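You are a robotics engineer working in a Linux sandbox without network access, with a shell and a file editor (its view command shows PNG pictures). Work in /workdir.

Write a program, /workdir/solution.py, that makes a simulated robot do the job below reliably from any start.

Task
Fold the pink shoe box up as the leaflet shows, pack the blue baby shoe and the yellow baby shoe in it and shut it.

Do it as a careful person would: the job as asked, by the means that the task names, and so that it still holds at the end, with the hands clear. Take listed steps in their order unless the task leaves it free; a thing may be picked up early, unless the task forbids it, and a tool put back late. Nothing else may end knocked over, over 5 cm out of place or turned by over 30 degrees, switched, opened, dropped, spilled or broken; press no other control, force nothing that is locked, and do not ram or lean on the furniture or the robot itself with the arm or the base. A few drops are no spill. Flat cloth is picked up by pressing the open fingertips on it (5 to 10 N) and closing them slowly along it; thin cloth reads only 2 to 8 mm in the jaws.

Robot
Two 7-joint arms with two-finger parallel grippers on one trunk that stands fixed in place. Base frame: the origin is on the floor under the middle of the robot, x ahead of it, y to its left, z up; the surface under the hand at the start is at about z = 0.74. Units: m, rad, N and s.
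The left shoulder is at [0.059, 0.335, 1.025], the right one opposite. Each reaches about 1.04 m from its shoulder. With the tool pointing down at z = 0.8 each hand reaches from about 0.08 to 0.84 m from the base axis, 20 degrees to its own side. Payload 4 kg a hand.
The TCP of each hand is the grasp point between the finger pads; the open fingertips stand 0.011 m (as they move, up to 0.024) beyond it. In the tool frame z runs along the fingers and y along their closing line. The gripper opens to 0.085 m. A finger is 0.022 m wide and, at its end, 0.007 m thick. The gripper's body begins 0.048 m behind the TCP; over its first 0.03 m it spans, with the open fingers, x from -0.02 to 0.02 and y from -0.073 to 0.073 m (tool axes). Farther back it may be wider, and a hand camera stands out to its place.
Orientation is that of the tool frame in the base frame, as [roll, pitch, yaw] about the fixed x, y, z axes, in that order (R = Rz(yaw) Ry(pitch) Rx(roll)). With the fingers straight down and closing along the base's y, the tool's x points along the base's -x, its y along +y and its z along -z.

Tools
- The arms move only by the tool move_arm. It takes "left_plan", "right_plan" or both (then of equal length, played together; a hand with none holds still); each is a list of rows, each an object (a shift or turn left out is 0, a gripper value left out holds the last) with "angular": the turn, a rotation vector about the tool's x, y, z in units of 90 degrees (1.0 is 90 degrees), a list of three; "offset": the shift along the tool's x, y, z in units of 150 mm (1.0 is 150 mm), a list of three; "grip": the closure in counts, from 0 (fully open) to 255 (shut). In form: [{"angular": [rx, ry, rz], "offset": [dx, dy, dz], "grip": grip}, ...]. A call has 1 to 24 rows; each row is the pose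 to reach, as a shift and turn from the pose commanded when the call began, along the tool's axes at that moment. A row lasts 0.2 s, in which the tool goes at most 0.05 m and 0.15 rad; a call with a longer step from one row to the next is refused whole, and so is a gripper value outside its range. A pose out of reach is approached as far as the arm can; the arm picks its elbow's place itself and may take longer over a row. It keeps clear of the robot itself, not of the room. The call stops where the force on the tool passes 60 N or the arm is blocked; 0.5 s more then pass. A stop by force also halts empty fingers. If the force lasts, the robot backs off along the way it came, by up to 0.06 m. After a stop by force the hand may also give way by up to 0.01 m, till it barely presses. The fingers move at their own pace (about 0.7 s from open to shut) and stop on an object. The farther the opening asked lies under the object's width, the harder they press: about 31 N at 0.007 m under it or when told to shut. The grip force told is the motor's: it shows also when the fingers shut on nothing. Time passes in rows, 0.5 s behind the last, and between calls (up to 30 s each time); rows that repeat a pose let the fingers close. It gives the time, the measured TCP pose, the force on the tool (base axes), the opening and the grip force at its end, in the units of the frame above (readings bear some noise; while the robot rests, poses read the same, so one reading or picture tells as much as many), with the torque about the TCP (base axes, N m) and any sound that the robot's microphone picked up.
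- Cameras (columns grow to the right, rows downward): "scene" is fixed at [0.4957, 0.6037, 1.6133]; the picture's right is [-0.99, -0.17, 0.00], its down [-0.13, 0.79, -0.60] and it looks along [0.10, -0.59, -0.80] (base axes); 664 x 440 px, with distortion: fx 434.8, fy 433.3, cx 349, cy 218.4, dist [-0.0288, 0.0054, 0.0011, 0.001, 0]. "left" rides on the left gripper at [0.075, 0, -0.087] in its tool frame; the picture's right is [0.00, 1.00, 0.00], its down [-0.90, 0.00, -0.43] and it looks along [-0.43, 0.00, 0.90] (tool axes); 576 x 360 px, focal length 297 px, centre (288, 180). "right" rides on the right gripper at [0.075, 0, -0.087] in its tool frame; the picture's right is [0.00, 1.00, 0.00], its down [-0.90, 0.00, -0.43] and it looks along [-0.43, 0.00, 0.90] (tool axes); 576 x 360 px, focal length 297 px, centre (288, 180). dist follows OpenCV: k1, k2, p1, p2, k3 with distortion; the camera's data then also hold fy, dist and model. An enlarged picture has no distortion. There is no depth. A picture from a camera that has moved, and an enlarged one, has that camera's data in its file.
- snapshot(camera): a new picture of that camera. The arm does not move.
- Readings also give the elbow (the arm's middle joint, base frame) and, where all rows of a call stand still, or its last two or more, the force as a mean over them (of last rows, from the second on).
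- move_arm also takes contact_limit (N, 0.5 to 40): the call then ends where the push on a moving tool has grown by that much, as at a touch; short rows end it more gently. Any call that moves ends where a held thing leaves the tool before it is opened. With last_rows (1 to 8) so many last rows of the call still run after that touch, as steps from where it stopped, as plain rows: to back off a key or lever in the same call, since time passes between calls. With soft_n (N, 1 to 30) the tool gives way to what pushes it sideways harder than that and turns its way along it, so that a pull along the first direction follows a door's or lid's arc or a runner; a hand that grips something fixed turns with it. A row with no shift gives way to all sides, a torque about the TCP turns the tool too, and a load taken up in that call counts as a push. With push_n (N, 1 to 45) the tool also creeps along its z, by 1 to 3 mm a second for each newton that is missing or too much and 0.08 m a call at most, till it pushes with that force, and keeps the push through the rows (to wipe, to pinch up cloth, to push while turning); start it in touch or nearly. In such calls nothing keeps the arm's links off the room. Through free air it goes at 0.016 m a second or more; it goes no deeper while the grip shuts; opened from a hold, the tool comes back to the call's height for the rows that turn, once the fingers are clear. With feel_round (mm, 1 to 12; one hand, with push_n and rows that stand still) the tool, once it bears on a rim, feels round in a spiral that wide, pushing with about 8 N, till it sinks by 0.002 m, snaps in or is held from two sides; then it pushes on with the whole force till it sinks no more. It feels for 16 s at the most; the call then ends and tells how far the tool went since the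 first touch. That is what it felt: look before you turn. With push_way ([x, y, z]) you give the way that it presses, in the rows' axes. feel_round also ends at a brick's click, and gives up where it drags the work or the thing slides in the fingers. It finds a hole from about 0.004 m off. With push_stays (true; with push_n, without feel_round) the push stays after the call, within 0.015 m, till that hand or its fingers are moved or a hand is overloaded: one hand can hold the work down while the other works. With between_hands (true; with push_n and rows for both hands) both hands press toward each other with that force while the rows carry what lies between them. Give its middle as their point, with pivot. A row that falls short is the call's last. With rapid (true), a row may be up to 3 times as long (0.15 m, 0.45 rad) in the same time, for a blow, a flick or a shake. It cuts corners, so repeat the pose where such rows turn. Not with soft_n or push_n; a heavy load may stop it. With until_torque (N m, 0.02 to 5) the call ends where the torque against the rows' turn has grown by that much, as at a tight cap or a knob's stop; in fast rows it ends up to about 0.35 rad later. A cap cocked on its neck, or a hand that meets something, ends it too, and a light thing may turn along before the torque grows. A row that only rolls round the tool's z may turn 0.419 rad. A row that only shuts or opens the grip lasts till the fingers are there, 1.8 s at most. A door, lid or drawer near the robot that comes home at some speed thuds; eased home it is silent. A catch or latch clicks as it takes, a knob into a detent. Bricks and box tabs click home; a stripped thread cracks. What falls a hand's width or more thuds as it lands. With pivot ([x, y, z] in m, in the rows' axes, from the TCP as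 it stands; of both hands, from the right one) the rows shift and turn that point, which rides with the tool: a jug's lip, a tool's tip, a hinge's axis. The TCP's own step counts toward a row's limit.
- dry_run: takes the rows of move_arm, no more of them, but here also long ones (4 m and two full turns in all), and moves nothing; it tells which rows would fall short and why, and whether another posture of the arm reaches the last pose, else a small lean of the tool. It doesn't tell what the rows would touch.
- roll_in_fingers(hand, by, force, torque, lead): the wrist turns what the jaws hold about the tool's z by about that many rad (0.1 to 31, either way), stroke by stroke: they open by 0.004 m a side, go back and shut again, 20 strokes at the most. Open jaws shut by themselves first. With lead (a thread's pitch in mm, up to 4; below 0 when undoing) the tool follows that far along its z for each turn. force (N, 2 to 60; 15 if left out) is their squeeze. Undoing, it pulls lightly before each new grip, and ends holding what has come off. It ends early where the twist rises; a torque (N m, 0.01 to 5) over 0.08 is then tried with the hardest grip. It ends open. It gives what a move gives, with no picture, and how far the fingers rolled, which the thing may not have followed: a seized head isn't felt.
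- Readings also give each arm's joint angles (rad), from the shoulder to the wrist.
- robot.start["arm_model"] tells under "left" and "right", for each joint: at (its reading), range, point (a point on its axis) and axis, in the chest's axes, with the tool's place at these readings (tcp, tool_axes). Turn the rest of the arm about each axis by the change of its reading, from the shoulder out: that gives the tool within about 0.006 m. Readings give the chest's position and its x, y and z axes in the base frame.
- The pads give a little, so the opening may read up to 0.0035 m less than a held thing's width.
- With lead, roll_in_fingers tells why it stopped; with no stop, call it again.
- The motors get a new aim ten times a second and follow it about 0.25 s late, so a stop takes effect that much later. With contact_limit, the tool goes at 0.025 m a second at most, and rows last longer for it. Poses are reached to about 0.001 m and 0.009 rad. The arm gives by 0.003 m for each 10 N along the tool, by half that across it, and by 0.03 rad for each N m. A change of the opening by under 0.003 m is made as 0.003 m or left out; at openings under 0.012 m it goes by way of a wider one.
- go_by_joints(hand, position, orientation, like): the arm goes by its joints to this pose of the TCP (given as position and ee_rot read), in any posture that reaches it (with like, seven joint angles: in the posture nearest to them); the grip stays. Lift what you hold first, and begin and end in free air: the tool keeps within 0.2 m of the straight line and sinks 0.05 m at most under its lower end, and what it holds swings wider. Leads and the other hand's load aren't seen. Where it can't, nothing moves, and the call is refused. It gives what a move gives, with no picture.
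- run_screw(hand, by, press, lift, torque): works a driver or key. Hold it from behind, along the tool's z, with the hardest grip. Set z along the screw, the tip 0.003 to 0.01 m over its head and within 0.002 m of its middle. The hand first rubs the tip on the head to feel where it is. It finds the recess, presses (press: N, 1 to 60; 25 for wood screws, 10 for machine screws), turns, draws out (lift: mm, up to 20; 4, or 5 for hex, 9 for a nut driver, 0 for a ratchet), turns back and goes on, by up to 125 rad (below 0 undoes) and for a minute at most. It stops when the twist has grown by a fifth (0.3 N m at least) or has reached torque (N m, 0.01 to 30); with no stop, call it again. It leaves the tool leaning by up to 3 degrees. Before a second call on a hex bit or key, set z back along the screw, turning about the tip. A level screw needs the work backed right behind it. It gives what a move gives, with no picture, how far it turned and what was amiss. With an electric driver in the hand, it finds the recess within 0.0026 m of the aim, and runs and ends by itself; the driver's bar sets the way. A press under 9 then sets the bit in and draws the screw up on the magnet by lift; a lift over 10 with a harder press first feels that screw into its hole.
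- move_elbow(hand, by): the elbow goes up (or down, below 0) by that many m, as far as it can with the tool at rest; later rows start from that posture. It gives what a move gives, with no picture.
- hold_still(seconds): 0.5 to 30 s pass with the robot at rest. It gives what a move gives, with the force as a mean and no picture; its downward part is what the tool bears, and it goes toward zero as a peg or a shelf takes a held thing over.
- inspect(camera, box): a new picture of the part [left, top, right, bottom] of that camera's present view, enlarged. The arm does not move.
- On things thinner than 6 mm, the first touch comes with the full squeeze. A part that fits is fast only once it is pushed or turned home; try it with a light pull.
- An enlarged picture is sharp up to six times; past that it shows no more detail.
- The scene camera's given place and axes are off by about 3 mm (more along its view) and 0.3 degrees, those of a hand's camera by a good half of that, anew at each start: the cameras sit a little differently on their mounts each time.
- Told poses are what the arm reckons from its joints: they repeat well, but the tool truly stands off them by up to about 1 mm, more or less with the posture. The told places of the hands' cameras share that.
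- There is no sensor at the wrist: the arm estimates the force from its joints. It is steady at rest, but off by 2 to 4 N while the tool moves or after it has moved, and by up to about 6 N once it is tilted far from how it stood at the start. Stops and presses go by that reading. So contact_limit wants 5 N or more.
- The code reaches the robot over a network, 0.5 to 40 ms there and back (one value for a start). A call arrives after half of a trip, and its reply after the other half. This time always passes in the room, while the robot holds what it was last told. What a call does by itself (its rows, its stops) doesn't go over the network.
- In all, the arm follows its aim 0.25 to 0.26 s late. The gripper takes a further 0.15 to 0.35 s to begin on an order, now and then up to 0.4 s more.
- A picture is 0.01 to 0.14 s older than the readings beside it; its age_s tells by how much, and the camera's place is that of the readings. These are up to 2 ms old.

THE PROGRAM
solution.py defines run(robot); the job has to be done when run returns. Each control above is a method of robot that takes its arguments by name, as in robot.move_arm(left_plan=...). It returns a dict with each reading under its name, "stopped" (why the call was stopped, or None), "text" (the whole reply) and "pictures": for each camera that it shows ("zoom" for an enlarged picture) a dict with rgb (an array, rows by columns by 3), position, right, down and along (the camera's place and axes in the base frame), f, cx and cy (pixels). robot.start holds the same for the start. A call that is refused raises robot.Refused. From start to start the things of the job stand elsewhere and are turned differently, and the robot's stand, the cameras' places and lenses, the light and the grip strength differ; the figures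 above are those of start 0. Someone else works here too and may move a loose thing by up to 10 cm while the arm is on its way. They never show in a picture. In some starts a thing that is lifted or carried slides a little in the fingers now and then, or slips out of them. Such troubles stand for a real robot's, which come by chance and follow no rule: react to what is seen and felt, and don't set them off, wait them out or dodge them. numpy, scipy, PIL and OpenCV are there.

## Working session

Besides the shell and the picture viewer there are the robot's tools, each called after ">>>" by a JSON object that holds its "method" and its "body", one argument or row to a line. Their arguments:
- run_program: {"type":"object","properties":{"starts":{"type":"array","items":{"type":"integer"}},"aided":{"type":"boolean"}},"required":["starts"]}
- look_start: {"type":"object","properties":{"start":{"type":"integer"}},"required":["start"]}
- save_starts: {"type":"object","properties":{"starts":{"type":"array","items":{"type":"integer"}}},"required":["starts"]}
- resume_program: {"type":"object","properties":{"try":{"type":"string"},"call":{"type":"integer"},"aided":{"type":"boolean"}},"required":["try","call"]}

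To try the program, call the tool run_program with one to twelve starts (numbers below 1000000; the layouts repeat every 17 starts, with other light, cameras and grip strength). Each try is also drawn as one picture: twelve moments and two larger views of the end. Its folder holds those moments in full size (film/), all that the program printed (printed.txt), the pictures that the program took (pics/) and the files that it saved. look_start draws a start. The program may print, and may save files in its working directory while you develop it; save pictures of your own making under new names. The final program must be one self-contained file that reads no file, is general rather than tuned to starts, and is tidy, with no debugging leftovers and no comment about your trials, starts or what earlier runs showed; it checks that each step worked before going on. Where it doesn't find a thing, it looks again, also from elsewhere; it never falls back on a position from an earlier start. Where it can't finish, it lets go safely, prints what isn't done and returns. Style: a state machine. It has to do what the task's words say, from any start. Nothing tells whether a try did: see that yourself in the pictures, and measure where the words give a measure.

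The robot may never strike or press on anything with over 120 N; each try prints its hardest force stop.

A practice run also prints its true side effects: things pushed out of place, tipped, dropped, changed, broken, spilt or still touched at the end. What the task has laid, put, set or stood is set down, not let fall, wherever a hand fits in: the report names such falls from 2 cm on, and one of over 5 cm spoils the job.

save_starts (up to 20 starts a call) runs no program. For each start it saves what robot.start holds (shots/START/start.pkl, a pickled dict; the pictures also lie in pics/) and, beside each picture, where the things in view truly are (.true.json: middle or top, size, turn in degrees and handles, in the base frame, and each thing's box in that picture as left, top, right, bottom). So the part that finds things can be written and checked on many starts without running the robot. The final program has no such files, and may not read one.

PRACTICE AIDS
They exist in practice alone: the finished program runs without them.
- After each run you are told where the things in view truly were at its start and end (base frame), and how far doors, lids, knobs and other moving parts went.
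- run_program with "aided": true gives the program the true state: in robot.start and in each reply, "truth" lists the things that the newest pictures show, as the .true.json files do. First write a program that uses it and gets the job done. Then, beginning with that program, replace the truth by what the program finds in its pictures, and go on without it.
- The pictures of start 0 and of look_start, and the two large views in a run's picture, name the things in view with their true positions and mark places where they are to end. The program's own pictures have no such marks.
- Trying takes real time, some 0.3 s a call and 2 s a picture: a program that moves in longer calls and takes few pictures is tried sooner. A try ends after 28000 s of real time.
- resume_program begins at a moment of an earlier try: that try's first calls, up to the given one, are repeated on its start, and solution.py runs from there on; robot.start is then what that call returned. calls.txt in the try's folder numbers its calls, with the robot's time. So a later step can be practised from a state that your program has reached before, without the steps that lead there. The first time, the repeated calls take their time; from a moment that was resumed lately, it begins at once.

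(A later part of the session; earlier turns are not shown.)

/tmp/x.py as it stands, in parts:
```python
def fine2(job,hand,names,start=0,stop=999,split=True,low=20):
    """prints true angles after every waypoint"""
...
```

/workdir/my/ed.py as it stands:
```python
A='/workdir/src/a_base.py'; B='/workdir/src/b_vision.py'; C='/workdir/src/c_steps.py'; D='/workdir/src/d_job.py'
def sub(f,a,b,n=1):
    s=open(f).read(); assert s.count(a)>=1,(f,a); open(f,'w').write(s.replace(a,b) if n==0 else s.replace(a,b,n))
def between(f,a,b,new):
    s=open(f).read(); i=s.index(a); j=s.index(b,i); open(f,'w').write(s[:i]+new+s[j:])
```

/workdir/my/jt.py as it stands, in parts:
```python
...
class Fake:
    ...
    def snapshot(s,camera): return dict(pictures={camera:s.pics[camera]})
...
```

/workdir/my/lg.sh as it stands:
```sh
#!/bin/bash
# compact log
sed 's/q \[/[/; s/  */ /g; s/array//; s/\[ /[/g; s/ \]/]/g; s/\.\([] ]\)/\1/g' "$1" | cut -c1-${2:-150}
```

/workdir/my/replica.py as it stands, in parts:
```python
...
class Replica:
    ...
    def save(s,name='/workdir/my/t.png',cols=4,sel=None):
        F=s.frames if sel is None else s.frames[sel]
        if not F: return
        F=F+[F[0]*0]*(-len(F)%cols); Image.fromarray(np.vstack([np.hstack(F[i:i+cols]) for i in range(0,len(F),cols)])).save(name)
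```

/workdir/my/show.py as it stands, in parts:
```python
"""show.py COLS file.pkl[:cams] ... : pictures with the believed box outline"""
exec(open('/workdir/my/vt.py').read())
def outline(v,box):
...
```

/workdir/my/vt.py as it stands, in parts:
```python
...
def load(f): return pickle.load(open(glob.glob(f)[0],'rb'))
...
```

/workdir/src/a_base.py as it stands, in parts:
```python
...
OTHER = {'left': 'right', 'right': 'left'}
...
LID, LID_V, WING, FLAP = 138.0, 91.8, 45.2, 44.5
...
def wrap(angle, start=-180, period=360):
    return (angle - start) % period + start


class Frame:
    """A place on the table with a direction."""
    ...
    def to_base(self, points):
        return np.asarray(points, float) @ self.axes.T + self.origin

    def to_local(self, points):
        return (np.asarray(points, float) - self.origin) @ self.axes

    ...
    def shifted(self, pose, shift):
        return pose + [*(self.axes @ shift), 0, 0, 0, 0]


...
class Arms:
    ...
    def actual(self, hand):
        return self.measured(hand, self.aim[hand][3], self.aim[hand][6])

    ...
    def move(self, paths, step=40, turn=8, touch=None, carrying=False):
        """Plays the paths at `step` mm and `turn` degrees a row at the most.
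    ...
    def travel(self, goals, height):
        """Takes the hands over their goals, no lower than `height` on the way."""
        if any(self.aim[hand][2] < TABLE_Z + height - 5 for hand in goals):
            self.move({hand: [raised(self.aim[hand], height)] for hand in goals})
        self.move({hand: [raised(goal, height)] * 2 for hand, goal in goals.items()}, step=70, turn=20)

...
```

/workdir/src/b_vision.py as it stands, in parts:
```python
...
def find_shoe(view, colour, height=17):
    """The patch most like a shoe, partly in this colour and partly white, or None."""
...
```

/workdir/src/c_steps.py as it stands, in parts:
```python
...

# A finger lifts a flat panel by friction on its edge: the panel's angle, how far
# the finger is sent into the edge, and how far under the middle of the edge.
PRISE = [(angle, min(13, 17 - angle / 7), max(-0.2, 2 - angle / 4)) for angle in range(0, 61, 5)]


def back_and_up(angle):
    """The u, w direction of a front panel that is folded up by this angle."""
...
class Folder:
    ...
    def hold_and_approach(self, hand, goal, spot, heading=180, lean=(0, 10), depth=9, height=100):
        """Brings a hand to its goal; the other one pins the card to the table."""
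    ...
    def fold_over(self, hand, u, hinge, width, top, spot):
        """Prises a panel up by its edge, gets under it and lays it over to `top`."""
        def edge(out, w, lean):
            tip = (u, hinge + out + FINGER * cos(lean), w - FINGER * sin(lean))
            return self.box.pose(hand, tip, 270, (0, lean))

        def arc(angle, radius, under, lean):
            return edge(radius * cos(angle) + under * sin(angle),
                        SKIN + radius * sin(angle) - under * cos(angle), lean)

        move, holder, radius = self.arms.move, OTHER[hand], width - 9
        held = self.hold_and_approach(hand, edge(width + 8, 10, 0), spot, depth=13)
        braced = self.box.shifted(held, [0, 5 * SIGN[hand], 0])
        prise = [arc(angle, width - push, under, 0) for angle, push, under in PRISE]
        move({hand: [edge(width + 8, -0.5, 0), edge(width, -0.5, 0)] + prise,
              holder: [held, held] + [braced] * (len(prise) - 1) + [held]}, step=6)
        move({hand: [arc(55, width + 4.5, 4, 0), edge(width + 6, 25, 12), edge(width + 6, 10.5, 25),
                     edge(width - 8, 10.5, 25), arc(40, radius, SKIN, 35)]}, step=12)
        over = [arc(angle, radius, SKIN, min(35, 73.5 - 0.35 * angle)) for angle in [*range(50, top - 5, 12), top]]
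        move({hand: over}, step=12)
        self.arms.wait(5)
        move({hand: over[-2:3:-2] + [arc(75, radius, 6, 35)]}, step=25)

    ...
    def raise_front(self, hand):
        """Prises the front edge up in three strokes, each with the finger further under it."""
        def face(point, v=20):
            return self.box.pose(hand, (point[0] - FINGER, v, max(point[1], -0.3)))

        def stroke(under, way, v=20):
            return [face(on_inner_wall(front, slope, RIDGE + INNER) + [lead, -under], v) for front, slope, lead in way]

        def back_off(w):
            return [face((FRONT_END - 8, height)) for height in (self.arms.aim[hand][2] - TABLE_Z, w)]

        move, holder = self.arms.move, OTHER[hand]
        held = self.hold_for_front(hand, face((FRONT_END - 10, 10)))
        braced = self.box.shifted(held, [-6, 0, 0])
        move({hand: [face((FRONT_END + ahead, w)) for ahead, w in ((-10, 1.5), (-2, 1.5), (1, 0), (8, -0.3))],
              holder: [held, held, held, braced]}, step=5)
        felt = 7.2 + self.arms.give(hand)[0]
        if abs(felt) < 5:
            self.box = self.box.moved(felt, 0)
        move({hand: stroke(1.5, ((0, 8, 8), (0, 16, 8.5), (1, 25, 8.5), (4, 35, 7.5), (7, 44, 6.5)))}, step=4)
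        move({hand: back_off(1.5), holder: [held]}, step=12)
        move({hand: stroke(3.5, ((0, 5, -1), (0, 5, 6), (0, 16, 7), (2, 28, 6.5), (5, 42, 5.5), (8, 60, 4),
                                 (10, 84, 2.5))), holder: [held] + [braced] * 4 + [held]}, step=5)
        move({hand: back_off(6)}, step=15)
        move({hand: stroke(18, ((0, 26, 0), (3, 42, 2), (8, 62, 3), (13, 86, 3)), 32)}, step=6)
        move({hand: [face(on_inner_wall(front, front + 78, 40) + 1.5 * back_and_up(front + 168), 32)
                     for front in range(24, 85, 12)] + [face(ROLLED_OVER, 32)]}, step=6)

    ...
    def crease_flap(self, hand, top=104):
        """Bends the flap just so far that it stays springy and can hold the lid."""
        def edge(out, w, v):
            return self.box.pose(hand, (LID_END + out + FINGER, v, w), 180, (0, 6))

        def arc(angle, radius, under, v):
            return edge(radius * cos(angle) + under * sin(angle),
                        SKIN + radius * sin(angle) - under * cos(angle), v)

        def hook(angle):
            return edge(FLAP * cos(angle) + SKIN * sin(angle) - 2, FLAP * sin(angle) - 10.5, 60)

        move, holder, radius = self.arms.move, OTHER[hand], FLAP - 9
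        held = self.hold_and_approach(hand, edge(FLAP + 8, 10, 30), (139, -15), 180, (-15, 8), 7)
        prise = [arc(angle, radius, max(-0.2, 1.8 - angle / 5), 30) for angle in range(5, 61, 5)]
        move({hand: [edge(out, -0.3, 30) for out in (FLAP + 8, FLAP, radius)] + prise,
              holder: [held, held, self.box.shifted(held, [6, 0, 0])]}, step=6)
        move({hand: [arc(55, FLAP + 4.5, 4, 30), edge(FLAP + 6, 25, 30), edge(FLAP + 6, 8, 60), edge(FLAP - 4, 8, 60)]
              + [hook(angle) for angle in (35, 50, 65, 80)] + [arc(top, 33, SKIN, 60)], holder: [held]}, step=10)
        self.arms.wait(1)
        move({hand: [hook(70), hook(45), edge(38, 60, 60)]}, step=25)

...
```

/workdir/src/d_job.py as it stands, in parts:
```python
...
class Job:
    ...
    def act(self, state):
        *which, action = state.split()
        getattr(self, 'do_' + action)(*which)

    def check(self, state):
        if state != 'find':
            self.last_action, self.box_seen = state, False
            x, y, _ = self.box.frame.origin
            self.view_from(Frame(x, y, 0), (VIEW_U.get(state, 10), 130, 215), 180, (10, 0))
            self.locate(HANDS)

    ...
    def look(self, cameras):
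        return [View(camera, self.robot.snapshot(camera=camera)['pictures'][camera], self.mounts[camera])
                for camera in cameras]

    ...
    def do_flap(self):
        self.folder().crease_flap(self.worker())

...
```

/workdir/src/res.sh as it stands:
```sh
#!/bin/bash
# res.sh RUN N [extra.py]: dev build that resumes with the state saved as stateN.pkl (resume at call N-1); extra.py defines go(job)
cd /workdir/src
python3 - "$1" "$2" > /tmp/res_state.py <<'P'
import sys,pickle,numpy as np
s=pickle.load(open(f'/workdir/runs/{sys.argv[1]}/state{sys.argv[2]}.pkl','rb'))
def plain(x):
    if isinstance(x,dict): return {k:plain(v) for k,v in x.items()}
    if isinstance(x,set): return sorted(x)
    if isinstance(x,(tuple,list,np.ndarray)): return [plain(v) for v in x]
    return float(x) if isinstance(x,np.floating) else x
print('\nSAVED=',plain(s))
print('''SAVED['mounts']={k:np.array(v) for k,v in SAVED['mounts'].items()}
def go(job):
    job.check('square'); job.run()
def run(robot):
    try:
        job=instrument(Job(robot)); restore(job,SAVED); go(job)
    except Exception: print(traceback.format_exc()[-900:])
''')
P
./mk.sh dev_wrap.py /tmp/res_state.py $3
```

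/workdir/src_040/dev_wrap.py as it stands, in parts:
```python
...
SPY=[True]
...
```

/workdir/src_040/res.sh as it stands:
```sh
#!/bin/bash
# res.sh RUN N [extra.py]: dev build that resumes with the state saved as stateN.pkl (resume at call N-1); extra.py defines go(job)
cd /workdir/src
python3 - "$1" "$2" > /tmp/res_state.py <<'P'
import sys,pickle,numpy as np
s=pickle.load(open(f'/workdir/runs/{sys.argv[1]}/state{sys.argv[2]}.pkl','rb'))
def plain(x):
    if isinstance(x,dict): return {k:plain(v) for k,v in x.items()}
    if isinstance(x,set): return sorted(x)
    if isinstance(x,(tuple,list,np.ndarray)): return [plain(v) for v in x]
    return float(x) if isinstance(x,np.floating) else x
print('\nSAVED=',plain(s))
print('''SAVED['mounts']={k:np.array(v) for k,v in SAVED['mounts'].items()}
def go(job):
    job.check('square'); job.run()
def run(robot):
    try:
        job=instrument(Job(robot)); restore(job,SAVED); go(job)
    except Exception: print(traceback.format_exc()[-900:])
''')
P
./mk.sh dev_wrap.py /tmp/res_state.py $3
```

```bash
cd /workdir; awk '/STATE blue shoe/{f=1} /STATE yellow shoe/{n++} n>=2{f=0} f' runs/053_start56/log.txt | my/lg.sh /dev/stdin 135 | sed 's/ j \[.*//' ; echo; awk '/STATE find/{f=1} /STATE square/{f=0} f' runs/053_start58/log.txt | my/lg.sh /dev/stdin 135 | sed 's/ j \[.*//' | head -24
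```

```text
STATE blue shoe v 27 n 207 t 389.8 seen True ok False [393 0.3] 0.7 LBE=85 y[101 -263 -56] b[5 35 -4] mis [0.0, 0.0] agr 82584
208 391.7 r [496.6 -261.6 935 124.7 0 0 76] give [-0.1 -0.2 -0] w 76.4 F [0.7 0.2 0.1]
209 392.8 r [496.6 -261.6 860 124.7 0 0 76] give [-0.2 0.1 -0] w 76.4 F [0.6 0.5 0.1]
LOOK 28 n 210 misfit before [0.0]
211 394.1 r [498 -262.6 802 124.1 0 0 76] give [-0.5 -0.1 -0] w 76.4 F [0 -1 -0.3]
212 396.7 r [498 -262.6 751 124.1 0 0 76] give [0.4 0.2 -0.1] w 76.4 F [0.4 0.3 -0.2]
213 398.4 r [498 -262.6 749 124.1 0 0 0] give [-0.2 -0.1 -0.2] w 0.0 F [0.3 -0.7 -2.1]
214 399.9 l [402.2 130.2 955.1 180 10.1 0.1 0] give [0 0 0] w 0.0 F [1.6 0.1 0.2]
215 402.9 r [498 -262.7 865 124.4 0.1 0.2 0] give [0 -0.5 0.2] w 0.0 F [-0.7 0.4 -2.6]
216 403.8 l [402.2 130.2 955.1 180 10.1 0.1 0] give [-0.1 0 0] w 0.0 F [1.4 0.7 0]
216 403.8 r [498 -262.7 935 124.4 0.1 0.2 0] give [-0.4 0.3 0.2] w 0.0 F [1.7 0.2 -2.4]
217 405.4 l [403 130.3 955 180 10 0 0] give [0 -0.1 0.4] w 0.0 F [0.7 0.5 -0.7]
217 405.4 r [403 -129.7 955 180 10 0 0] give [-0.7 0.1 0.7] w 0.0 F [1.5 -1.5 -0.8]
LOOK 29 n 219 misfit before [0.0, 0.0]
STATE yellow shoe v 29 n 219 t 405.4 seen True ok False [393.2 0.5] 0.6 b[4 35 -3] y[46 -331 -50] mis [0.0, 0.0] agr 82065
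220 407.9 r [442.7 -330.1 935 130.3 0 0 76] give [0.5 0.5 0.4] w 76.4 F [0.5 0.7 -1.2]
221 409.8 r [442.7 -330.1 860 130.3 0 0 76] give [-0.1 0.1 0.8] w 76.4 F [0.3 -0.2 0.1]
LOOK 30 n 222 misfit before [0.0]
223 411.0 r [443 -333.4 802 131.1 0 0 76] give [-0.3 -0.1 0.3] w 76.4 F [0.9 -0.3 -1]
224 413.6 r [443 -333.4 751 131.1 0 0 76] give [0.5 -0.2 -0.1] w 76.4 F [0 -0.3 0.3]
225 415.8 r [443 -333.4 749 131.1 0 0 0] give [-0.3 0.2 -0.1] w 42.0 F [1.6 1.3 -0.9]
226 419.0 r [396.6 -37.5 820 180.6 0 0 32] give [0.1 -0.2 0.1] w 42.0 F [0.9 -0.1 -0.7]
227 422.2 r [396.6 -37.5 752 180.6 0 0 32] give [-0.1 -1.1 0.5] w 42.0 F [0.4 -0.5 2.6]
228 424.2 r [396.6 -37.5 810 180.6 0 0 51] give [-0.4 -0.5 0.8] w 51.6 F [1.1 0.7 -1.6]
229 425.6 l [403 130.3 955 180 10 0 0] give [-0.3 0 0.5] w 0.0 F [0.7 0.7 -1.4]
229 425.6 r [396.6 -37.5 935 180.6 0 0 51] give [-0.2 -0.3 0.4] w 51.6 F [0.9 -0.7 -1.6]
230 426.8 l [403.2 130.5 955 180 10 0 0] give [-0.5 -0.1 0.6] w 0.0 F [0.5 1.1 -1.1]
230 426.8 r [403.2 -129.5 955 180 10 0 0] give [0 -0.1 0.2] w 0.0 F [0.4 0.7 -2]
LOOK 31 n 232 misfit before [0.0, 0.0]

STATE find v 1 n 6 t 3.9 seen True ok False [393.4 77.1] -17.3 b[-52 238 41] y[162 -222 52] mis [0.0, 0.0] agr 103201
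7 9.4 r [482 -182.9 865 34.7 0 0 76] give [-0.5 -0 -0] w 75.9 F [2 1 -0.4]
8 10.3 r [482 -182.9 860 34.7 0 0 76] give [-0.1 0.4 0.5] w 75.9 F [2 0 -0.5]
LOOK 2 n 9 misfit before [0.0]
10 11.5 r [480.8 -181 802 36 0 0 76] give [-0.1 -0.1 0.2] w 75.9 F [3.1 1.7 -0.1]
 TEXT 11 ['stopped in row 7 (right hand): the force on the tool changed by as much as was asked; the ']
11 13.9 r [480.8 -180.7 771.1 36.2 0.3 -0.7 76] give [0 0 0] w 76.8 F [2.2 -0.5 1.1]
12 15.4 l [470.2 190.4 1040.2 179.9 15 -0.1 0] give [-0.1 0 0] w 0.0 F [-1.8 1.4 -0.8]
13 18.1 r [481.3 -181.3 865 36.1 -0 -0.4 85] give [-0.7 1.5 -0.7] w 85.0 F [2 1.6 -0.6]
14 20.7 l [403.4 207.1 955 180 10 0 0] give [0.2 -0.7 -0.5] w 0.0 F [-1.3 0.2 0.7]
14 20.7 r [403.4 -52.9 955 180 10 0 0] give [-0.3 2.5 -2.3] w 0.0 F [1.1 0 -1.6]
LOOK 3 n 17 misfit before [0.0, 0.0]
STATE clear v 3 n 17 t 23.6 seen True ok False [392.8 75.9] -16.8 b[-50 240 41] y[102 -219 52] mis [0.0, 0.0] agr 135106
18 26.5 r [426.7 -163.5 865 35.1 0 0 76] give [-0.2 0.7 -0.3] w 76.8 F [0.9 0.2 0.2]
19 27.4 r [426.7 -163.5 860 35.1 0 0 76] give [-0 -0 0.3] w 76.8 F [-0.6 0.3 0]
LOOK 4 n 20 misfit before [0.0]
21 28.6 r [426.1 -163.3 802 38 0 0 76] give [0 -0.1 -0.3] w 76.8 F [0.1 0.8 1]
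22 31.2 r [426.1 -163.3 751 38 0 0 76] give [0 -0 -0.1] w 76.8 F [0.6 1.2 0.9]
23 32.9 r [426.1 -163.3 749 38 0 0 0] give [0.1 -0.3 -0] w 43.6 F [-0.1 2.9 0.6]
24 37.0 r [430 -210 820 180 0 0 33.6] give [-0.1 -0.2 -0.3] w 43.6 F [0.6 1.5 -2.2]
25 40.4 r [430 -210 749 180 0 0 33.6] give [0.7 -0.6 1.1] w 43.6 F [1.2 -0.1 2.4]
26 42.3 r [430 -210 810 180 0 0 52.6] give [-0.3 -0.1 0.5] w 52.4 F [1.3 0 -0.3]
27 43.2 l [403.4 207.1 955 180 10 0 0] give [-0.5 -0.3 0.3] w 0.0 F [-0.1 -0.3 0.6]
27 43.2 r [430 -210 865 180 0 0 52.6] give [-0.1 -0.4 0.6] w 52.4 F [2.4 -1.2 -0.8]
```

```bash
cd /workdir; awk '/STATE back/{f=1} /STATE yellow shoe/{f=0} f' runs/053_start58/log.txt | my/lg.sh /dev/stdin 165 | sed 's/ j \[.*//' | grep -v "^[0-9]* [0-9.]* r "
```

```text
STATE back v 27 n 209 t 379.9 seen True ok True [391.3 36.4] -0.5 LBE=85 back=37 lid=0 b[19 283 26] y[36 -243 -1] mis [0.0, 0.0] agr 92704
210 382.1 l [412.7 319.1 935 205.1 0 0 76] give [-0.7 0.4 0.7] w 75.9 F [0.3 -1.7 1]
211 383.2 l [412.7 319.1 860 205.1 0 0 76] give [-0.4 -0.4 0.3] w 75.9 F [-0.9 -0.4 0.2]
LOOK 28 n 212 misfit before [0.0]
213 384.3 l [412.3 320.5 802 201.5 0 0 76] give [-0.2 0.1 -0.1] w 75.9 F [-0.6 -0.9 1]
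214 386.9 l [412.3 320.5 751 201.5 0 0 76] give [-0.5 -0.1 -0.2] w 75.9 F [0.5 0.7 0.7]
215 388.6 l [412.3 320.5 749 201.5 0 0 0] give [-0.1 -0.2 0.9] w 40.7 F [0 -1.1 1.5]
 TEXT 216 ['stopped in row 8 (left hand): the held thing left the tool; the commanded pose is now the ']
216 390.5 l [404.9 219.3 820.6 192.4 -0.2 -0.3 30.7] give [0 0 0] w 29.9 F [0.6 1 -0.2]
218 394.0 l [404.7 219.3 865 192.4 -0.1 -0.3 39.9] give [-0.2 -0.4 0.3] w 40.0 F [0.3 -0.8 -0.2]
219 394.9 l [404.7 219.3 935 192.4 -0.1 -0.3 39.9] give [-0.4 -0.1 0.2] w 40.0 F [-0.6 -0.1 -0.3]
220 395.9 l [401.3 166.4 955 180 10 0 0] give [-0.6 -0.5 0.3] w 0.0 F [-0.3 2.2 -1.2]
LOOK 29 n 222 misfit before [0.0, 0.0]
STATE blue shoe v 29 n 222 t 395.9 seen True ok False [391.6 36.3] -0.5 ridge=89 inner=89 y[34 -242 -1] b[15 236 19] mis [0.0, 0.0] agr 93493
223 398.1 l [409.1 272.5 935 198.5 0 0 76] give [0.5 -0.8 -0.1] w 76.3 F [-0.1 0 0.3]
224 399.3 l [409.1 272.5 860 198.5 0 0 76] give [-0.1 -0.9 0.1] w 76.3 F [0.6 1.1 0.6]
LOOK 30 n 225 misfit before [0.0]
226 401.3 l [408.7 273.5 802 195.9 0 0 76] give [0.4 0.1 0.5] w 76.3 F [-1.3 0 -0.8]
227 403.9 l [408.7 273.5 751 195.9 0 0 76] give [-0.1 0.1 -0] w 76.3 F [0.3 -0.6 1.2]
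228 405.6 l [408.7 273.5 749 195.9 0 0 0] give [-0 0.3 0.2] w 41.6 F [0.6 -0.4 -0.4]
229 408.1 l [395 74.3 820 179.5 0 0 31.6] give [0.1 0.1 -0.2] w 41.1 F [-0.5 -0.2 -0.5]
230 411.3 l [395 74.3 752 179.5 0 0 31.6] give [-0.5 -0 -0.2] w 41.1 F [0.8 0.7 2.2]
231 414.0 l [395 74.3 810 179.5 0 0 50.6] give [-0.3 -0.2 -1.5] w 51.3 F [0.1 -0.2 -0.1]
232 415.3 l [395 74.3 935 179.5 0 0 50.6] give [0.6 -0.1 0.3] w 51.3 F [-0.6 -0.2 -0.8]
233 417.7 l [401.6 166.3 955 180 10 0 0] give [0.3 -0.4 0.4] w 0.0 F [0.4 -0.7 0.1]
LOOK 31 n 235 misfit before [0.0, 0.0]
STATE blue shoe v 31 n 235 t 417.7 seen True ok False [391.7 36.3] -0.6 y[35 -242 -1] b[3 38 -4] mis [0.0, 0.0] agr 85142
LOOK 32 n 238 misfit before [0.0]
245 435.3 l [401.6 166.3 955 180 10 0 0] give [0.3 -0.4 0.3] w 0.0 F [-0.5 0.4 -0.7]
246 436.4 l [401.7 166.3 955 180 10 0 0] give [0.3 -0.7 0.4] w 0.0 F [-1 -0.2 -0.2]
LOOK 33 n 248 misfit before [0.0, 0.0]
```

```bash
cd /workdir; python3 - <<'E'
import sys; sys.path.insert(0,'/workdir/my')
from ed import *
sub(C,'min(13, 17 - angle / 7)','min(14, 17 - angle / 7)')
sub(C,'''        move, holder, radius = self.arms.move, OTHER[hand], FLAP - 9
        held = self.hold_and_approach(hand, edge(FLAP + 8, 10, 30), (139, -15), 180, (-15, 8), 7)
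        prise = [arc(angle, radius, max(-0.2, 1.8 - angle / 5), 30) for angle in range(5, 61, 5)]
        move({hand: [edge(out, -0.3, 30) for out in (FLAP + 8, FLAP, radius)] + prise,
              holder: [held, held, self.box.shifted(held, [6, 0, 0])]}, step=6)
''','''        move, holder = self.arms.move, OTHER[hand]
        held = self.hold_and_approach(hand, edge(FLAP + 8, 10, 30), (139, -15), 180, (-15, 8), 9)
        prise = [arc(angle, FLAP - 0.8 * push, under, 30) for angle, push, under in PRISE]
        move({hand: [edge(FLAP + 8, -0.3, 30), edge(FLAP, -0.3, 30)] + prise,
              holder: [held, held, self.box.shifted(held, [6, 0, 0])]}, step=6)
''')
E
cd src; cat > x3.py <<'E'
def go(job):
    job.check('square')
    for st in ('right wing','flap','back'):
        job.tries[st]+=1; job.act(st); job.check(st)
    arms=job.arms; SPY[0]=False
    T={x['name']:x for x in job.robot.snapshot(camera='scene')['truth']}
    s=T['yellow baby shoe']; print(s)
    f=Frame(s['centre'][0]*1000,s['centre'][1]*1000,s['yaw'])
    v,=job.look(['right']); sh=find_shoe(v,'yellow'); print('seen',sh.origin,sh.yaw)
    f=sh
    def P(u,v,w,turn=0): return np.array([*f.to_base([u,v,w]),180-wrap(-f.yaw,-25,180)+turn,0,0,0])
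    arms.travel({'right':P(0,0,60)},195)
    for u in (-42,-28,-14,0,14,28,42):
        arms.move({'right':[P(u,0,45)]*2})
        hit=arms.move({'right':[P(u,0,-2)]},step=7,touch=6)
        print(u,hit,f.to_local(arms.actual('right')[:3]),arms.reading['right_force'])
        arms.move({'right':[P(u,0,45)]})
    arms.move({'right':[P(0,0,70)]*2})
    job.look(['right'])
E
./res.sh 053_start59 146 x3.py
```

```text
(no output)
```

>>> {"method": "resume_program", "body": {
  "try": "053_start59",
  "call": 145,
  "aided": true
}}

```text
start 59: the program ran to its end; ended at 374 s after 95 calls; force stops 0; side effects: none; picture: runs/056_start59/film.png
truly, at the start (base frame, m): pink shoe box middle [0.397, -0.03, 0.741], turned -109.0 degrees; blue baby shoe middle [0.396, 0.256, 0.755], turned 73.0 degrees; pink shoe box inside top [0.399, -0.031, 0.743], turned -109.0 degrees; yellow baby shoe middle [0.401, -0.305, 0.755], turned 74.0 degrees; pink shoe box right lid wing middle [0.548, -0.203, 0.741], turned to 0.0 degrees (shut 90.0, open 0.0); pink shoe box right back ear middle [0.45, -0.18, 0.741], turned to 0.0 degrees (shut 90.0, open 0.0); pink shoe box left side middle [0.438, 0.086, 0.741], turned to 0.0 degrees (shut 90.0, open 0.0); pink shoe box right side middle [0.356, -0.147, 0.741], turned to 0.0 degrees (shut 90.0, open 0.0); pink shoe box lid middle [0.582, -0.096, 0.741], turned to 0.0 degrees (shut 90.0, open 0.0); pink shoe box back wall middle [0.492, -0.064, 0.741], turned to -0.0 degrees (shut 90.0, open 0.0); pink shoe box left back ear middle [0.532, 0.052, 0.741], turned to 0.0 degrees (shut 90.0, open 0.0); pink shoe box left front ear middle [0.344, 0.119, 0.741], turned to -0.0 degrees (shut 90.0, open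 0.0); pink shoe box lid flap middle [0.668, -0.126, 0.741], turned to 0.0 degrees (shut 90.0, open 0.0); pink shoe box left lid wing middle [0.623, 0.009, 0.741], turned to 0.0 degrees (shut 90.0, open 0.0); pink shoe box right front ear middle [0.262, -0.113, 0.741], turned to -0.0 degrees (shut 90.0, open 0.0); duster middle [0.514, 0.505, 0.759], its own corners [[0.583, 0.55, 0.741], [0.562, 0.476, 0.758], [0.424, 0.454, 0.741], [0.427, 0.537, 0.751]], 24% lying open
truly, at the end (base frame, m): pink shoe box middle [0.39, -0.018, 0.741], turned -91.0 degrees; blue baby shoe middle [0.396, 0.256, 0.755], turned 73.0 degrees; pink shoe box inside top [0.391, -0.018, 0.743], turned -91.0 degrees; yellow baby shoe middle [0.401, -0.305, 0.755], turned 74.0 degrees; pink shoe box right side middle [0.388, -0.115, 0.768], turned to 89.2 degrees (shut 90.0, open 0.0); pink shoe box left side middle [0.391, 0.079, 0.768], turned to 89.2 degrees (shut 90.0, open 0.0); pink shoe box left lid wing middle [0.554, 0.069, 0.832], turned to 94.2 degrees (shut 90.0, open 0.0); pink shoe box left back ear middle [0.464, 0.048, 0.768], turned to 84.9 degrees (shut 90.0, open 0.0); pink shoe box right back ear middle [0.462, -0.087, 0.768], turned to 84.9 degrees (shut 90.0, open 0.0); pink shoe box wall top middle [0.319, -0.017, 0.795], turned to 89.9 degrees (shut 90.0, open 0.0); pink shoe box right lid wing middle [0.551, -0.112, 0.832], turned to 93.6 degrees (shut 90.0, open 0.0); pink shoe box inner wall middle [0.322, -0.017, 0.768], turned to 89.3 degrees (shut 90.0, open 0.0); pink shoe box front wall middle [0.315, -0.017, 0.768], turned to 89.5 degrees (shut 90.0, open 0.0); pink shoe box lid middle [0.562, -0.021, 0.814], turned to 0.2 degrees (shut 90.0, open 0.0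); pink shoe box back wall middle [0.485, -0.02, 0.757], turned to 36.3 degrees (shut 90.0, open 0.0); pink shoe box lid flap middle [0.619, -0.022, 0.877], turned to 50.2 degrees (shut 90.0, open 0.0)
truly, parts that move: pink shoe box right lid wing turns from 90 (shut) to 0 (open) degrees: 0 at the start, 0 to 160 on the way, 93.6 at the end; pink shoe box right back ear turns from 90 (shut) to 0 (open) degrees: 0 at the start, 0 to 89 on the way, 84.9 at the end; pink shoe box left side turns from 90 (shut) to 0 (open) degrees: 0 at the start, 0 to 89.2 on the way, 89.2 at the end; pink shoe box right side turns from 90 (shut) to 0 (open) degrees: 0 at the start, 0 to 89.2 on the way, 89.2 at the end; pink shoe box lid turns from 90 (shut) to 0 (open) degrees: 0 at the start, -0.4 to 2.9 on the way, 0.2 at the end; pink shoe box back wall turns from 90 (shut) to 0 (open) degrees: -0 at the start, -0.2 to 82 on the way, 36.3 at the end; pink shoe box left back ear turns from 90 (shut) to 0 (open) degrees: 0 at the start, 0 to 89 on the way, 84.9 at the end; pink shoe box left front ear turns from 90 (shut) to 0 (open) degrees: -0 at the start, -0 to -0 on the way, -0 at the end
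{'name': 'yellow baby shoe', 'centre': [0.401, -0.305, 0.755], 'size': [0.105, 0.048, 0.031], 'yaw': 74.0, 'tilt': 0, 'foot_top_z': [0.74, 0.771]}
seen [ 405.4 -304.8  740. ] 79.44603888763154
-42 True [-42.1  -0.6  30.1] [0.3, -0.2, 2.1]
-28 True [-28.1   0.2  30.2] [-1.0, 1.2, 1.6]
-14 True [-14.4  -0.1  30. ] [-1.5, 1.3, 2.5]
0 True [ 0.1 -0.8 29.9] [-0.1, 1.6, 0.9]
14 True [13.8  0.9 27.8] [-0.5, 1.5, 1.8]
28 True [27.8 -0.1 25.6] [0.1, 0.6, 2.0]
42 True [42.7  0.2 22.5] [-0.3, 1.1, 2.5]
```

```bash
cd /workdir; grep -E "STATE|TRUE| 77[23]\.[0-9] " runs/056_start59/log.txt | my/lg.sh /dev/stdin 120 | grep -v "TRUE.*) $" | head -40; ls runs/056_start59/pics | tail -3
```

```text
 TRUE (([389., -18., 742]), -1.0) FW=90 IW=89 LBE=83 LLW=94 LS=89 RBE=84 RS=89 WT=90
STATE square v 1 n 5 t 276.4 seen True ok False [389.6 -18.2] -0.8 LS=90 LFE=90 LBE=84 RS=89 RFE=90 RBE=83 front=91 ridg
14 285.9 r [606 -141.7 773.4 89.2 0 0 0] give [1.6 -7.1 2.5] w 0.0 F [0 -8.9 5.4] j [18 50 -1 76 2 54 69]
 TRUE (([390., -19., 742]), 0.0) RLW=54
 TRUE (([390., -19., 742]), 0.0) RLW=40
 TRUE (([390., -19., 742]), 0.0) RLW=160
 TRUE (([391., -19., 742]), 0.0) RLW=94
STATE right wing v 3 n 28 t 302.4 seen True ok True [390.7 -19.7] -0.0 LW=94 RW=93 b[6 272 68] y[14 -285 76] mis [0.0, 0
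 TRUE (([391., -19., 742]), -1.0) LF=14
39 317.5 r [659.8 -79.7 773.9 180 -0 -6 0] give [2.8 -0.2 0.4] w 0.0 F [4.4 1 0.3] j [7 62 -31 58 25 63 146]
 TRUE (([390., -18., 742]), -1.0) LF=96
 TRUE (([390., -18., 742]), -1.0) LF=50
STATE flap v 5 n 49 t 323.4 seen True ok True [390.2 -18.2] -1.0 flap=48 b[1 270 69] y[20 -286 77] mis [0.0, 0.0] agr 94
 TRUE (([390., -18., 741]), -1.0) BW=82 LBE=89 lid=3 RBE=89 RLW=92
 TRUE (([390., -19., 741]), -1.0) BW=36 LBE=85 lid=0 RBE=85 RLW=94
STATE back v 7 n 70 t 346.7 seen True ok True [390.3 -19] -1.1 back=36 lid=1 b[-2 273 70] y[21 -285 81] mis [0.0, 0.0] a
252_right.png
277_right.json
277_right.png
```

```bash
cd /workdir; awk '/STATE right wing/{f=1} /STATE flap/{f=0} f' runs/056_start59/log.txt | my/lg.sh /dev/stdin 135 | sed 's/ j \[.*//' | head -24;  awk '/STATE right wing/{f=1} /STATE flap/{f=0} f' runs/053_start61/log.txt | my/lg.sh /dev/stdin 135 | sed 's/ j \[.*//' | sed -n 7,12p
```

```text
STATE right wing v 3 n 28 t 302.4 seen True ok True [390.7 -19.7] -0.0 LW=94 RW=93 b[6 272 68] y[14 -285 76] mis [0.0, 0.0] agr 92890
29 305.0 r [718.9 -49.7 840 180 -0 -6 0] give [0.2 -0.5 -1.6] w 0.0 F [-0.2 0.3 -0.5]
29 305.0 l [529.7 -34.7 840 180 -15 8 0] give [-0.7 0.4 -0.2] w 0.0 F [0.2 -1.7 0.3]
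 TRUE (([390., -19., 742]), 0.0) 
LOOK 4 n 32 misfit before [0.0, 0.0]
33 306.9 r [718.9 -49.7 750 180 -0 -6 0] give [0.3 -0.3 0.7] w 0.0 F [-0.1 0.1 0.7]
33 306.9 l [529.7 -34.7 754 180 -15 8 0] give [-1.3 -0.1 -0.7] w 0.0 F [-0.3 -2 0.6]
 TRUE (([390., -19., 742]), 0.0) 
35 308.3 l [529.7 -34.7 731 180 -15 8 0] give [-0.2 -0.2 14.3] w 0.0 F [-7.8 5.5 25.1]
 TRUE (([390., -19., 742]), 0.0) 
37 313.2 r [685.1 -49.7 774.3 180 -0 -6 0] give [0.5 0.1 -1.3] w 0.0 F [0.3 0.2 -0.3]
37 313.2 l [535.7 -34.7 731 180 -15 8 0] give [-3.4 -3 14.5] w 0.0 F [-7.4 1.3 24.4]
 TRUE (([391., -19., 742]), -1.0) LF=14
39 317.5 r [659.8 -79.7 773.9 180 -0 -6 0] give [2.8 -0.2 0.4] w 0.0 F [4.4 1 0.3]
39 317.5 l [529.7 -34.7 731 180 -15 8 0] give [2.1 -3.2 14.6] w 0.0 F [-0.6 0.1 24.6]
 TRUE (([390., -18., 742]), -1.0) LF=96
42 320.4 r [704.4 -79.7 800 180 -0 -6 0] give [-0 0.5 -0.7] w 0.0 F [0.4 0.1 0]
 TRUE (([390., -18., 742]), -1.0) LF=50
44 321.7 l [529.7 -34.7 865 180 -15 8 0] give [-0.8 0.5 -0.1] w 0.0 F [0.9 -1 -0.5]
44 321.7 r [704.4 -79.7 865 180 -0 -6 0] give [0.9 0.3 -1.5] w 0.0 F [0.4 0.4 0.2]
 TRUE (([389., -17., 742]), -1.0) 
46 323.4 l [505.7 110.3 955 180 10 0 0] give [0 0.3 0.1] w 0.0 F [-0.9 -0.5 0.5]
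46 323.4 r [505.7 -149.7 955 180 10 0 0] give [1 -0.3 -0.7] w 0.0 F [-0.6 -0.5 1.2]
 TRUE (([389., -17., 742]), -1.0) 
161 302.2 l [532.2 -27.3 733 180.8 -15.1 7.8 0] give [0.4 -1 12.4] w 0.0 F [-4.7 6.6 21.7]
162 306.3 r [686.7 -40 772.3 180.8 0.1 -6 0] give [6.1 -3.1 6.8] w 0.0 F [9.3 -2.2 7.1]
162 306.3 l [538.2 -27.2 733 180.8 -15.1 7.8 0] give [-3 -3.8 12.4] w 0.0 F [-9.7 4.1 22.6]
163 310.6 r [663.1 -70.4 773.9 180.8 0.1 -6 0] give [2 -0.6 1.4] w 0.0 F [4 1.2 0.9]
163 310.6 l [532.2 -27.3 733 180.8 -15.1 7.8 0] give [2.9 -3.7 12.5] w 0.0 F [-1.2 1.6 19.1]
165 314.2 r [707.6 -69.7 800 180.8 0.1 -6 0] give [0.3 -0.9 -0.4] w 0.0 F [-2.4 0.6 0.3]
```

```bash
cd /workdir; ls runs/056_start59/*.pkl | tr '\n' ' '; awk 'NR>=168 && NR<=176' runs/056_start59/calls.txt | cut -c1-100; awk 'NR>=212 && NR<=218' runs/056_start59/calls.txt | cut -c1-100; cd src; cat > x2.py <<'E'
def go(job):
    fine2(job,'right',['lid flap'],1,2)
    try: job.do_flap()
    except Trouble as t: print(t)
E
cat xlib2.py x2.py > /tmp/x.py; ./res.sh 056_start59 28 /tmp/x.py
```

```text
runs/056_start59/state28.pkl runs/056_start59/state49.pkl runs/056_start59/state5.pkl runs/056_start59/state70.pkl runs/056_start59/v01.pkl runs/056_start59/v02.pkl runs/056_start59/v03.pkl runs/056_start59/v04.pkl runs/056_start59/v05.pkl runs/056_start59/v06.pkl runs/056_start59/v07.pkl runs/056_start59/v08.pkl runs/056_start59/v09.pkl 168 300.4 s snapshot
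169 302.4 s move_arm
170 302.4 s snapshot
171 302.4 s snapshot
172 302.4 s snapshot
173 305.0 s move_arm
174 305.0 s snapshot
175 305.0 s snapshot
176 305.1 s snapshot
212 346.7 s snapshot
213 346.7 s snapshot
214 346.8 s snapshot
215 348.0 s snapshot
216 348.1 s snapshot
217 350.1 s move_arm
218 351.6 s move_arm
```

>>> {"method": "resume_program", "body": {
  "try": "056_start59",
  "call": 172,
  "aided": true
}}

```text
start 59: the program ran to its end; ended at 319 s after 36 calls; force stops 0; side effects: shoe box lid is still touched; shoe box flap is still touched; picture: runs/057_start59/film.png
truly, at the start (base frame, m): pink shoe box middle [0.397, -0.03, 0.741], turned -109.0 degrees; blue baby shoe middle [0.396, 0.256, 0.755], turned 73.0 degrees; pink shoe box inside top [0.399, -0.031, 0.743], turned -109.0 degrees; yellow baby shoe middle [0.401, -0.305, 0.755], turned 74.0 degrees; pink shoe box right lid wing middle [0.548, -0.203, 0.741], turned to 0.0 degrees (shut 90.0, open 0.0); pink shoe box right back ear middle [0.45, -0.18, 0.741], turned to 0.0 degrees (shut 90.0, open 0.0); pink shoe box left side middle [0.438, 0.086, 0.741], turned to 0.0 degrees (shut 90.0, open 0.0); pink shoe box right side middle [0.356, -0.147, 0.741], turned to 0.0 degrees (shut 90.0, open 0.0); pink shoe box lid middle [0.582, -0.096, 0.741], turned to 0.0 degrees (shut 90.0, open 0.0); pink shoe box back wall middle [0.492, -0.064, 0.741], turned to -0.0 degrees (shut 90.0, open 0.0); pink shoe box left back ear middle [0.532, 0.052, 0.741], turned to 0.0 degrees (shut 90.0, open 0.0); pink shoe box left front ear middle [0.344, 0.119, 0.741], turned to -0.0 degrees (shut 90.0, open 0.0); pink shoe box lid flap middle [0.668, -0.126, 0.741],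 turned to 0.0 degrees (shut 90.0, open 0.0); pink shoe box left lid wing middle [0.623, 0.009, 0.741], turned to 0.0 degrees (shut 90.0, open 0.0); pink shoe box right front ear middle [0.262, -0.113, 0.741], turned to -0.0 degrees (shut 90.0, open 0.0); duster middle [0.514, 0.505, 0.759], its own corners [[0.583, 0.55, 0.741], [0.562, 0.476, 0.758], [0.424, 0.454, 0.741], [0.427, 0.537, 0.751]], 24% lying open
truly, at the end (base frame, m): pink shoe box middle [0.39, -0.019, 0.742], turned -91.0 degrees; blue baby shoe middle [0.396, 0.256, 0.755], turned 73.0 degrees; pink shoe box inside top [0.391, -0.019, 0.743], turned -91.0 degrees; yellow baby shoe middle [0.401, -0.305, 0.755], turned 74.0 degrees; pink shoe box back wall middle [0.49, -0.02, 0.741], turned to -0.1 degrees (shut 90.0, open 0.0); pink shoe box lid flap middle [0.667, -0.022, 0.76], turned to 55.9 degrees (shut 90.0, open 0.0); pink shoe box lid middle [0.586, -0.021, 0.741], turned to 0.2 degrees (shut 90.0, open 0.0); pink shoe box right back ear middle [0.462, -0.087, 0.768], turned to 84.3 degrees (shut 90.0, open 0.0); pink shoe box right lid wing middle [0.588, -0.112, 0.761], turned to 93.7 degrees (shut 90.0, open 0.0); pink shoe box left back ear middle [0.465, 0.048, 0.768], turned to 83.2 degrees (shut 90.0, open 0.0); pink shoe box left lid wing middle [0.59, 0.069, 0.761], turned to 94.3 degrees (shut 90.0, open 0.0); pink shoe box right side middle [0.389, -0.116, 0.768], turned to 89.2 degrees (shut 90.0, open 0.0); pink shoe box left side middle [0.391, 0.078, 0.768], turned to 89.2 degrees (shut 90.0, open 0.0); pink shoe box inner wall middle [0.323, -0.018, 0.768], turned to 89.3 degrees (shut 90.0, open 0.0); leaflet middle [0.861, 0.071, 0.873], turned -81.0 degrees; pink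 shoe box wall top middle [0.319, -0.018, 0.795], turned to 90.0 degrees (shut 90.0, open 0.0)
truly, parts that move: pink shoe box right lid wing turns from 90 (shut) to 0 (open) degrees: 0 at the start, 0 to 160 on the way, 93.7 at the end; pink shoe box right back ear turns from 90 (shut) to 0 (open) degrees: 0 at the start, 0 to 84.3 on the way, 84.3 at the end; pink shoe box left side turns from 90 (shut) to 0 (open) degrees: 0 at the start, 0 to 89.2 on the way, 89.2 at the end; pink shoe box right side turns from 90 (shut) to 0 (open) degrees: 0 at the start, 0 to 89.2 on the way, 89.2 at the end; pink shoe box lid turns from 90 (shut) to 0 (open) degrees: 0 at the start, 0 to 2.2 on the way, 0.2 at the end; pink shoe box back wall turns from 90 (shut) to 0 (open) degrees: -0 at the start, -0.2 to -0 on the way, -0.1 at the end; pink shoe box left back ear turns from 90 (shut) to 0 (open) degrees: 0 at the start, 0 to 83.3 on the way, 83.2 at the end; pink shoe box left front ear turns from 90 (shut) to 0 (open) degrees: -0 at the start, -0 to -0 on the way, -0 at the end
end
```

```bash
cd /workdir; my/lg.sh runs/057_start59/fine.txt 200
```

```text
1 tip 327.4 -29.8 10.6 gap 0 give [-0.8 0.2 0.6] F [-0.4 1.3 -0.5] other [0.3 0.6 14.4] | (([-0.7, 0.7]), 0.0) LF 0.1 [286.3 -0.3 2]
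2 tip 327.7 -29.9 0.2 gap 0 give [-0.5 0.1 0.5] F [0.6 0.7 0.9] other [0.4 0.6 14.4] | (([-0.7, 0.7]), 0.0) LF 0.1 [287.3 -0.3 2]
2 tip 320.1 -29.9 -0.5 gap 0 give [-0.1 0.1 -0.2] F [1.9 1.2 0.3] other [0.4 0.6 14.4] | (([-0.7, 0.7]), 0.0) LF -0.1 [287.3 -0.3 2]
2 tip 319.5 -32.0 3.5 gap 0 give [10.5 -2 4] F [17.7 2.3 -0.3] other [-3.7 -1.6 14.2] | (([-0.7, 0.7]), 0.0) LF 4.9 [286.3 -1.3 3]
2 tip 318.3 -32.8 7.5 gap 0 give [9.3 -2.8 3.9] F [17.4 0.5 -0.3] other [-3.9 -1.8 14.3] | (([-0.7, 0.7]), -1.0) LF 9.8 [286.3 -2.3 5]
2 tip 317.9 -33.0 11.2 gap 0 give [9.5 -3 3.8] F [16.9 0.5 0.2] other [-3.9 -1.9 14.3] | (([-0.7, 0.7]), -1.0) LF 11.4 [285.3 -2.3 8]
2 tip 317.6 -32.9 13.8 gap 0 give [9.8 -2.9 3.5] F [17.2 0.9 -0.2] other [-4 -1.9 14.4] | (([-0.7, 0.7]), -1.0) LF 12.1 [285.3 -2.3 10]
2 tip 316.9 -32.8 17.4 gap 0 give [9.9 -2.8 4.4] F [17 0.5 -0.2] other [-4 -1.9 14.4] | (([-0.7, 0.7]), -1.0) LF 14.6 [285.3 -2.3 13]
2 tip 314.2 -33.0 20.0 gap 0 give [8 -3 4.1] F [13 0.2 1.4] other [-3.9 -2 14.2] | (([-0.7, 0.7]), -1.0) LF 27.1 [283.3 -2.3 12]
2 tip 312.9 -33.0 22.8 gap 0 give [7.6 -3 4] F [11.5 -0.3 1.3] other [-3.9 -2 14.3] | (([-0.7, 0.7]), -1.0) LF 31.1 [283.3 -2.3 13]
2 tip 310.8 -32.9 25.9 gap 0 give [6.7 -2.9 4.3] F [11.3 -1.2 2.4] other [-3.9 -2 14.3] | (([-0.7, 0.7]), -1.0) LF 35.8 [282.3 -2.3 14]
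2 tip 309.0 -33.0 28.8 gap 0 give [6.2 -3 4.4] F [8.9 -0.8 3] other [-3.9 -2 14.3] | (([-0.7, 0.7]), -1.0) LF 40.2 [281.3 -2.3 16]
2 tip 306.9 -33.0 30.9 gap 0 give [5.8 -3 3.8] F [8.8 -1.1 3.7] other [-3.9 -2 14.3] | (([-0.7, 0.7]), -1.0) LF 44.0 [280.3 -2.3 17]
2 tip 304.4 -32.8 33.4 gap 0 give [5.3 -2.8 3.8] F [7.6 -1.6 4.2] other [-3.9 -2 14.3] | (([-0.7, 0.7]), -1.0) LF 48.4 [278.3 -2.3 18]
2 tip 301.3 -32.5 36.2 gap 0 give [4.5 -2.5 4.2] F [5.9 -0.9 3.8] other [-3.8 -2 14.3] | (([-0.7, 0.7]), -1.0) LF 52.3 [277.3 -2.3 19]
2 tip 298.8 -31.9 37.8 gap 0 give [4.4 -1.9 3.5] F [6.3 -0.1 4.2] other [-3.8 -2.1 14.3] | (([-0.7, 0.7]), -1.0) LF 55.9 [276.3 -2.3 20]
```

```bash
cd /workdir; python3 - <<'E'
import sys; sys.path.insert(0,'/workdir/my')
from ed import *
sub(C,'''        move, holder = self.arms.move, OTHER[hand]
        held = self.hold_and_approach(hand, edge(FLAP + 8, 10, 30), (139, -15), 180, (-15, 8), 9)
        prise = [arc(angle, FLAP - 0.8 * push, under, 30) for angle, push, under in PRISE]
        move({hand: [edge(FLAP + 8, -0.3, 30), edge(FLAP, -0.3, 30)] + prise,
              holder: [held, held, self.box.shifted(held, [6, 0, 0])]}, step=6)
''','''        move, holder, radius = self.arms.move, OTHER[hand], FLAP - 9
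        held = self.hold_and_approach(hand, edge(FLAP + 8, 10, 30), (139, -15), 180, (-15, 8), 7)
        prise = [arc(angle, radius, max(-0.2, 1.8 - angle / 5), 30) for angle in range(5, 61, 5)]
        move({hand: [edge(out, -0.3, 30) for out in (FLAP + 8, FLAP, radius)] + prise,
              holder: [held, held, self.box.shifted(held, [6, 0, 0])]}, step=6)
''')
sub(C,'''# A finger lifts a flat panel by friction on its edge: the panel's angle, how far
# the finger is sent into the edge, and how far under the middle of the edge.
PRISE = [(angle, min(14, 17 - angle / 7), max(-0.2, 2 - angle / 4)) for angle in range(0, 61, 5)]


''','')
sub(C,'''        prise = [arc(angle, width - push, under, 0) for angle, push, under in PRISE]
''','''        prise = [arc(angle, width - min(13, 17 - angle / 7), max(-0.2, 2 - angle / 4), 0) for angle in range(0, 61, 5)]
''')
E
python3 - <<'E'
import pickle,sys
sys.path.insert(0,'/workdir/my')
from PIL import Image
import numpy as np
a=pickle.load(open('/workdir/runs/056_start59/v07.pkl','rb'))['pics']; b=pickle.load(open('/workdir/runs/056_start59/v09.pkl','rb'))['pics']; c=pickle.load(open('/workdir/runs/053_start58/v33.pkl','rb'))['pics']
Image.fromarray(np.vstack([np.hstack([a['left']['rgb'],a['right']['rgb']]),np.hstack([c['left']['rgb'],b['right']['rgb']])]).astype(np.uint8)).save('/tmp/v.png')
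E
cat my/jt.py my/show.py | head -60
```

```text
"""offline Job with saved pictures"""
import sys,pickle,time,glob,re
for f in ('a_base','b_vision','c_steps','d_job','dev_wrap'): exec(open(f'/workdir/src/{f}.py').read())
START=pickle.load(open('/workdir/shots/0/start.pkl','rb'))
class Fake:
    start=START; Refused=KeyError
    def snapshot(s,camera): return dict(pictures={camera:s.pics[camera]})
def states(run):
    out=[]
    for l in open(f'/workdir/runs/{run}/log.txt'):
        m=re.match(r'STATE (.*) v (\d+) n (\d+)',l)
        if m: out.append((m[1],int(m[2]),int(m[3])))
    return out
def replay(run,i):
    S=states(run); st,v,n=S[i]; r=Fake(); job=Job(r)
    restore(job,pickle.load(open(f'/workdir/runs/{run}/state{S[i-1][2]}.pkl','rb')))
    d=pickle.load(open(f'/workdir/runs/{run}/v{v:02d}.pkl','rb')); r.pics=d['pics']; job.mounts=d['state']['mounts']
    job.last_action=st; return job,r,st
def line(job): 
    b=job.box; return f"seen {job.box_seen} {b.frame.origin[:2]} {b.frame.yaw:.1f} "+' '.join(f'{short(n)}={a:.0f}' for n,a in b.folds.items())
"""show.py COLS file.pkl[:cams] ... : pictures with the believed box outline"""
exec(open('/workdir/my/vt.py').read())
def outline(v,box):
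    im=np.uint8(v.rgb).copy(); d=np.uint8(v.draw(box.corners())>0.5)
    cs,_=cv2.findContours(d,cv2.RETR_LIST,cv2.CHAIN_APPROX_NONE); cv2.drawContours(im,cs,-1,(0,0,255),1); return im
def sbox(s): return Box(Frame(*s['frame']),s['folds'])
if __name__=='__main__':
    ims=[]
    for f in sys.argv[2:]:
        f,_,c=f.partition(':'); d=load(f); s=d['state']
        for v in views(d,s['mounts'],[k for k in d['pics'] if not c or k[0] in c]):
            im=outline(v,sbox(s)); cv2.putText(im,f.split('/')[-1][:-4]+' '+v.camera,(5,15),0,0.5,(255,255,0),1); ims.append(im)
    mont(ims,int(sys.argv[1]),'/workdir/my/t.png')
```

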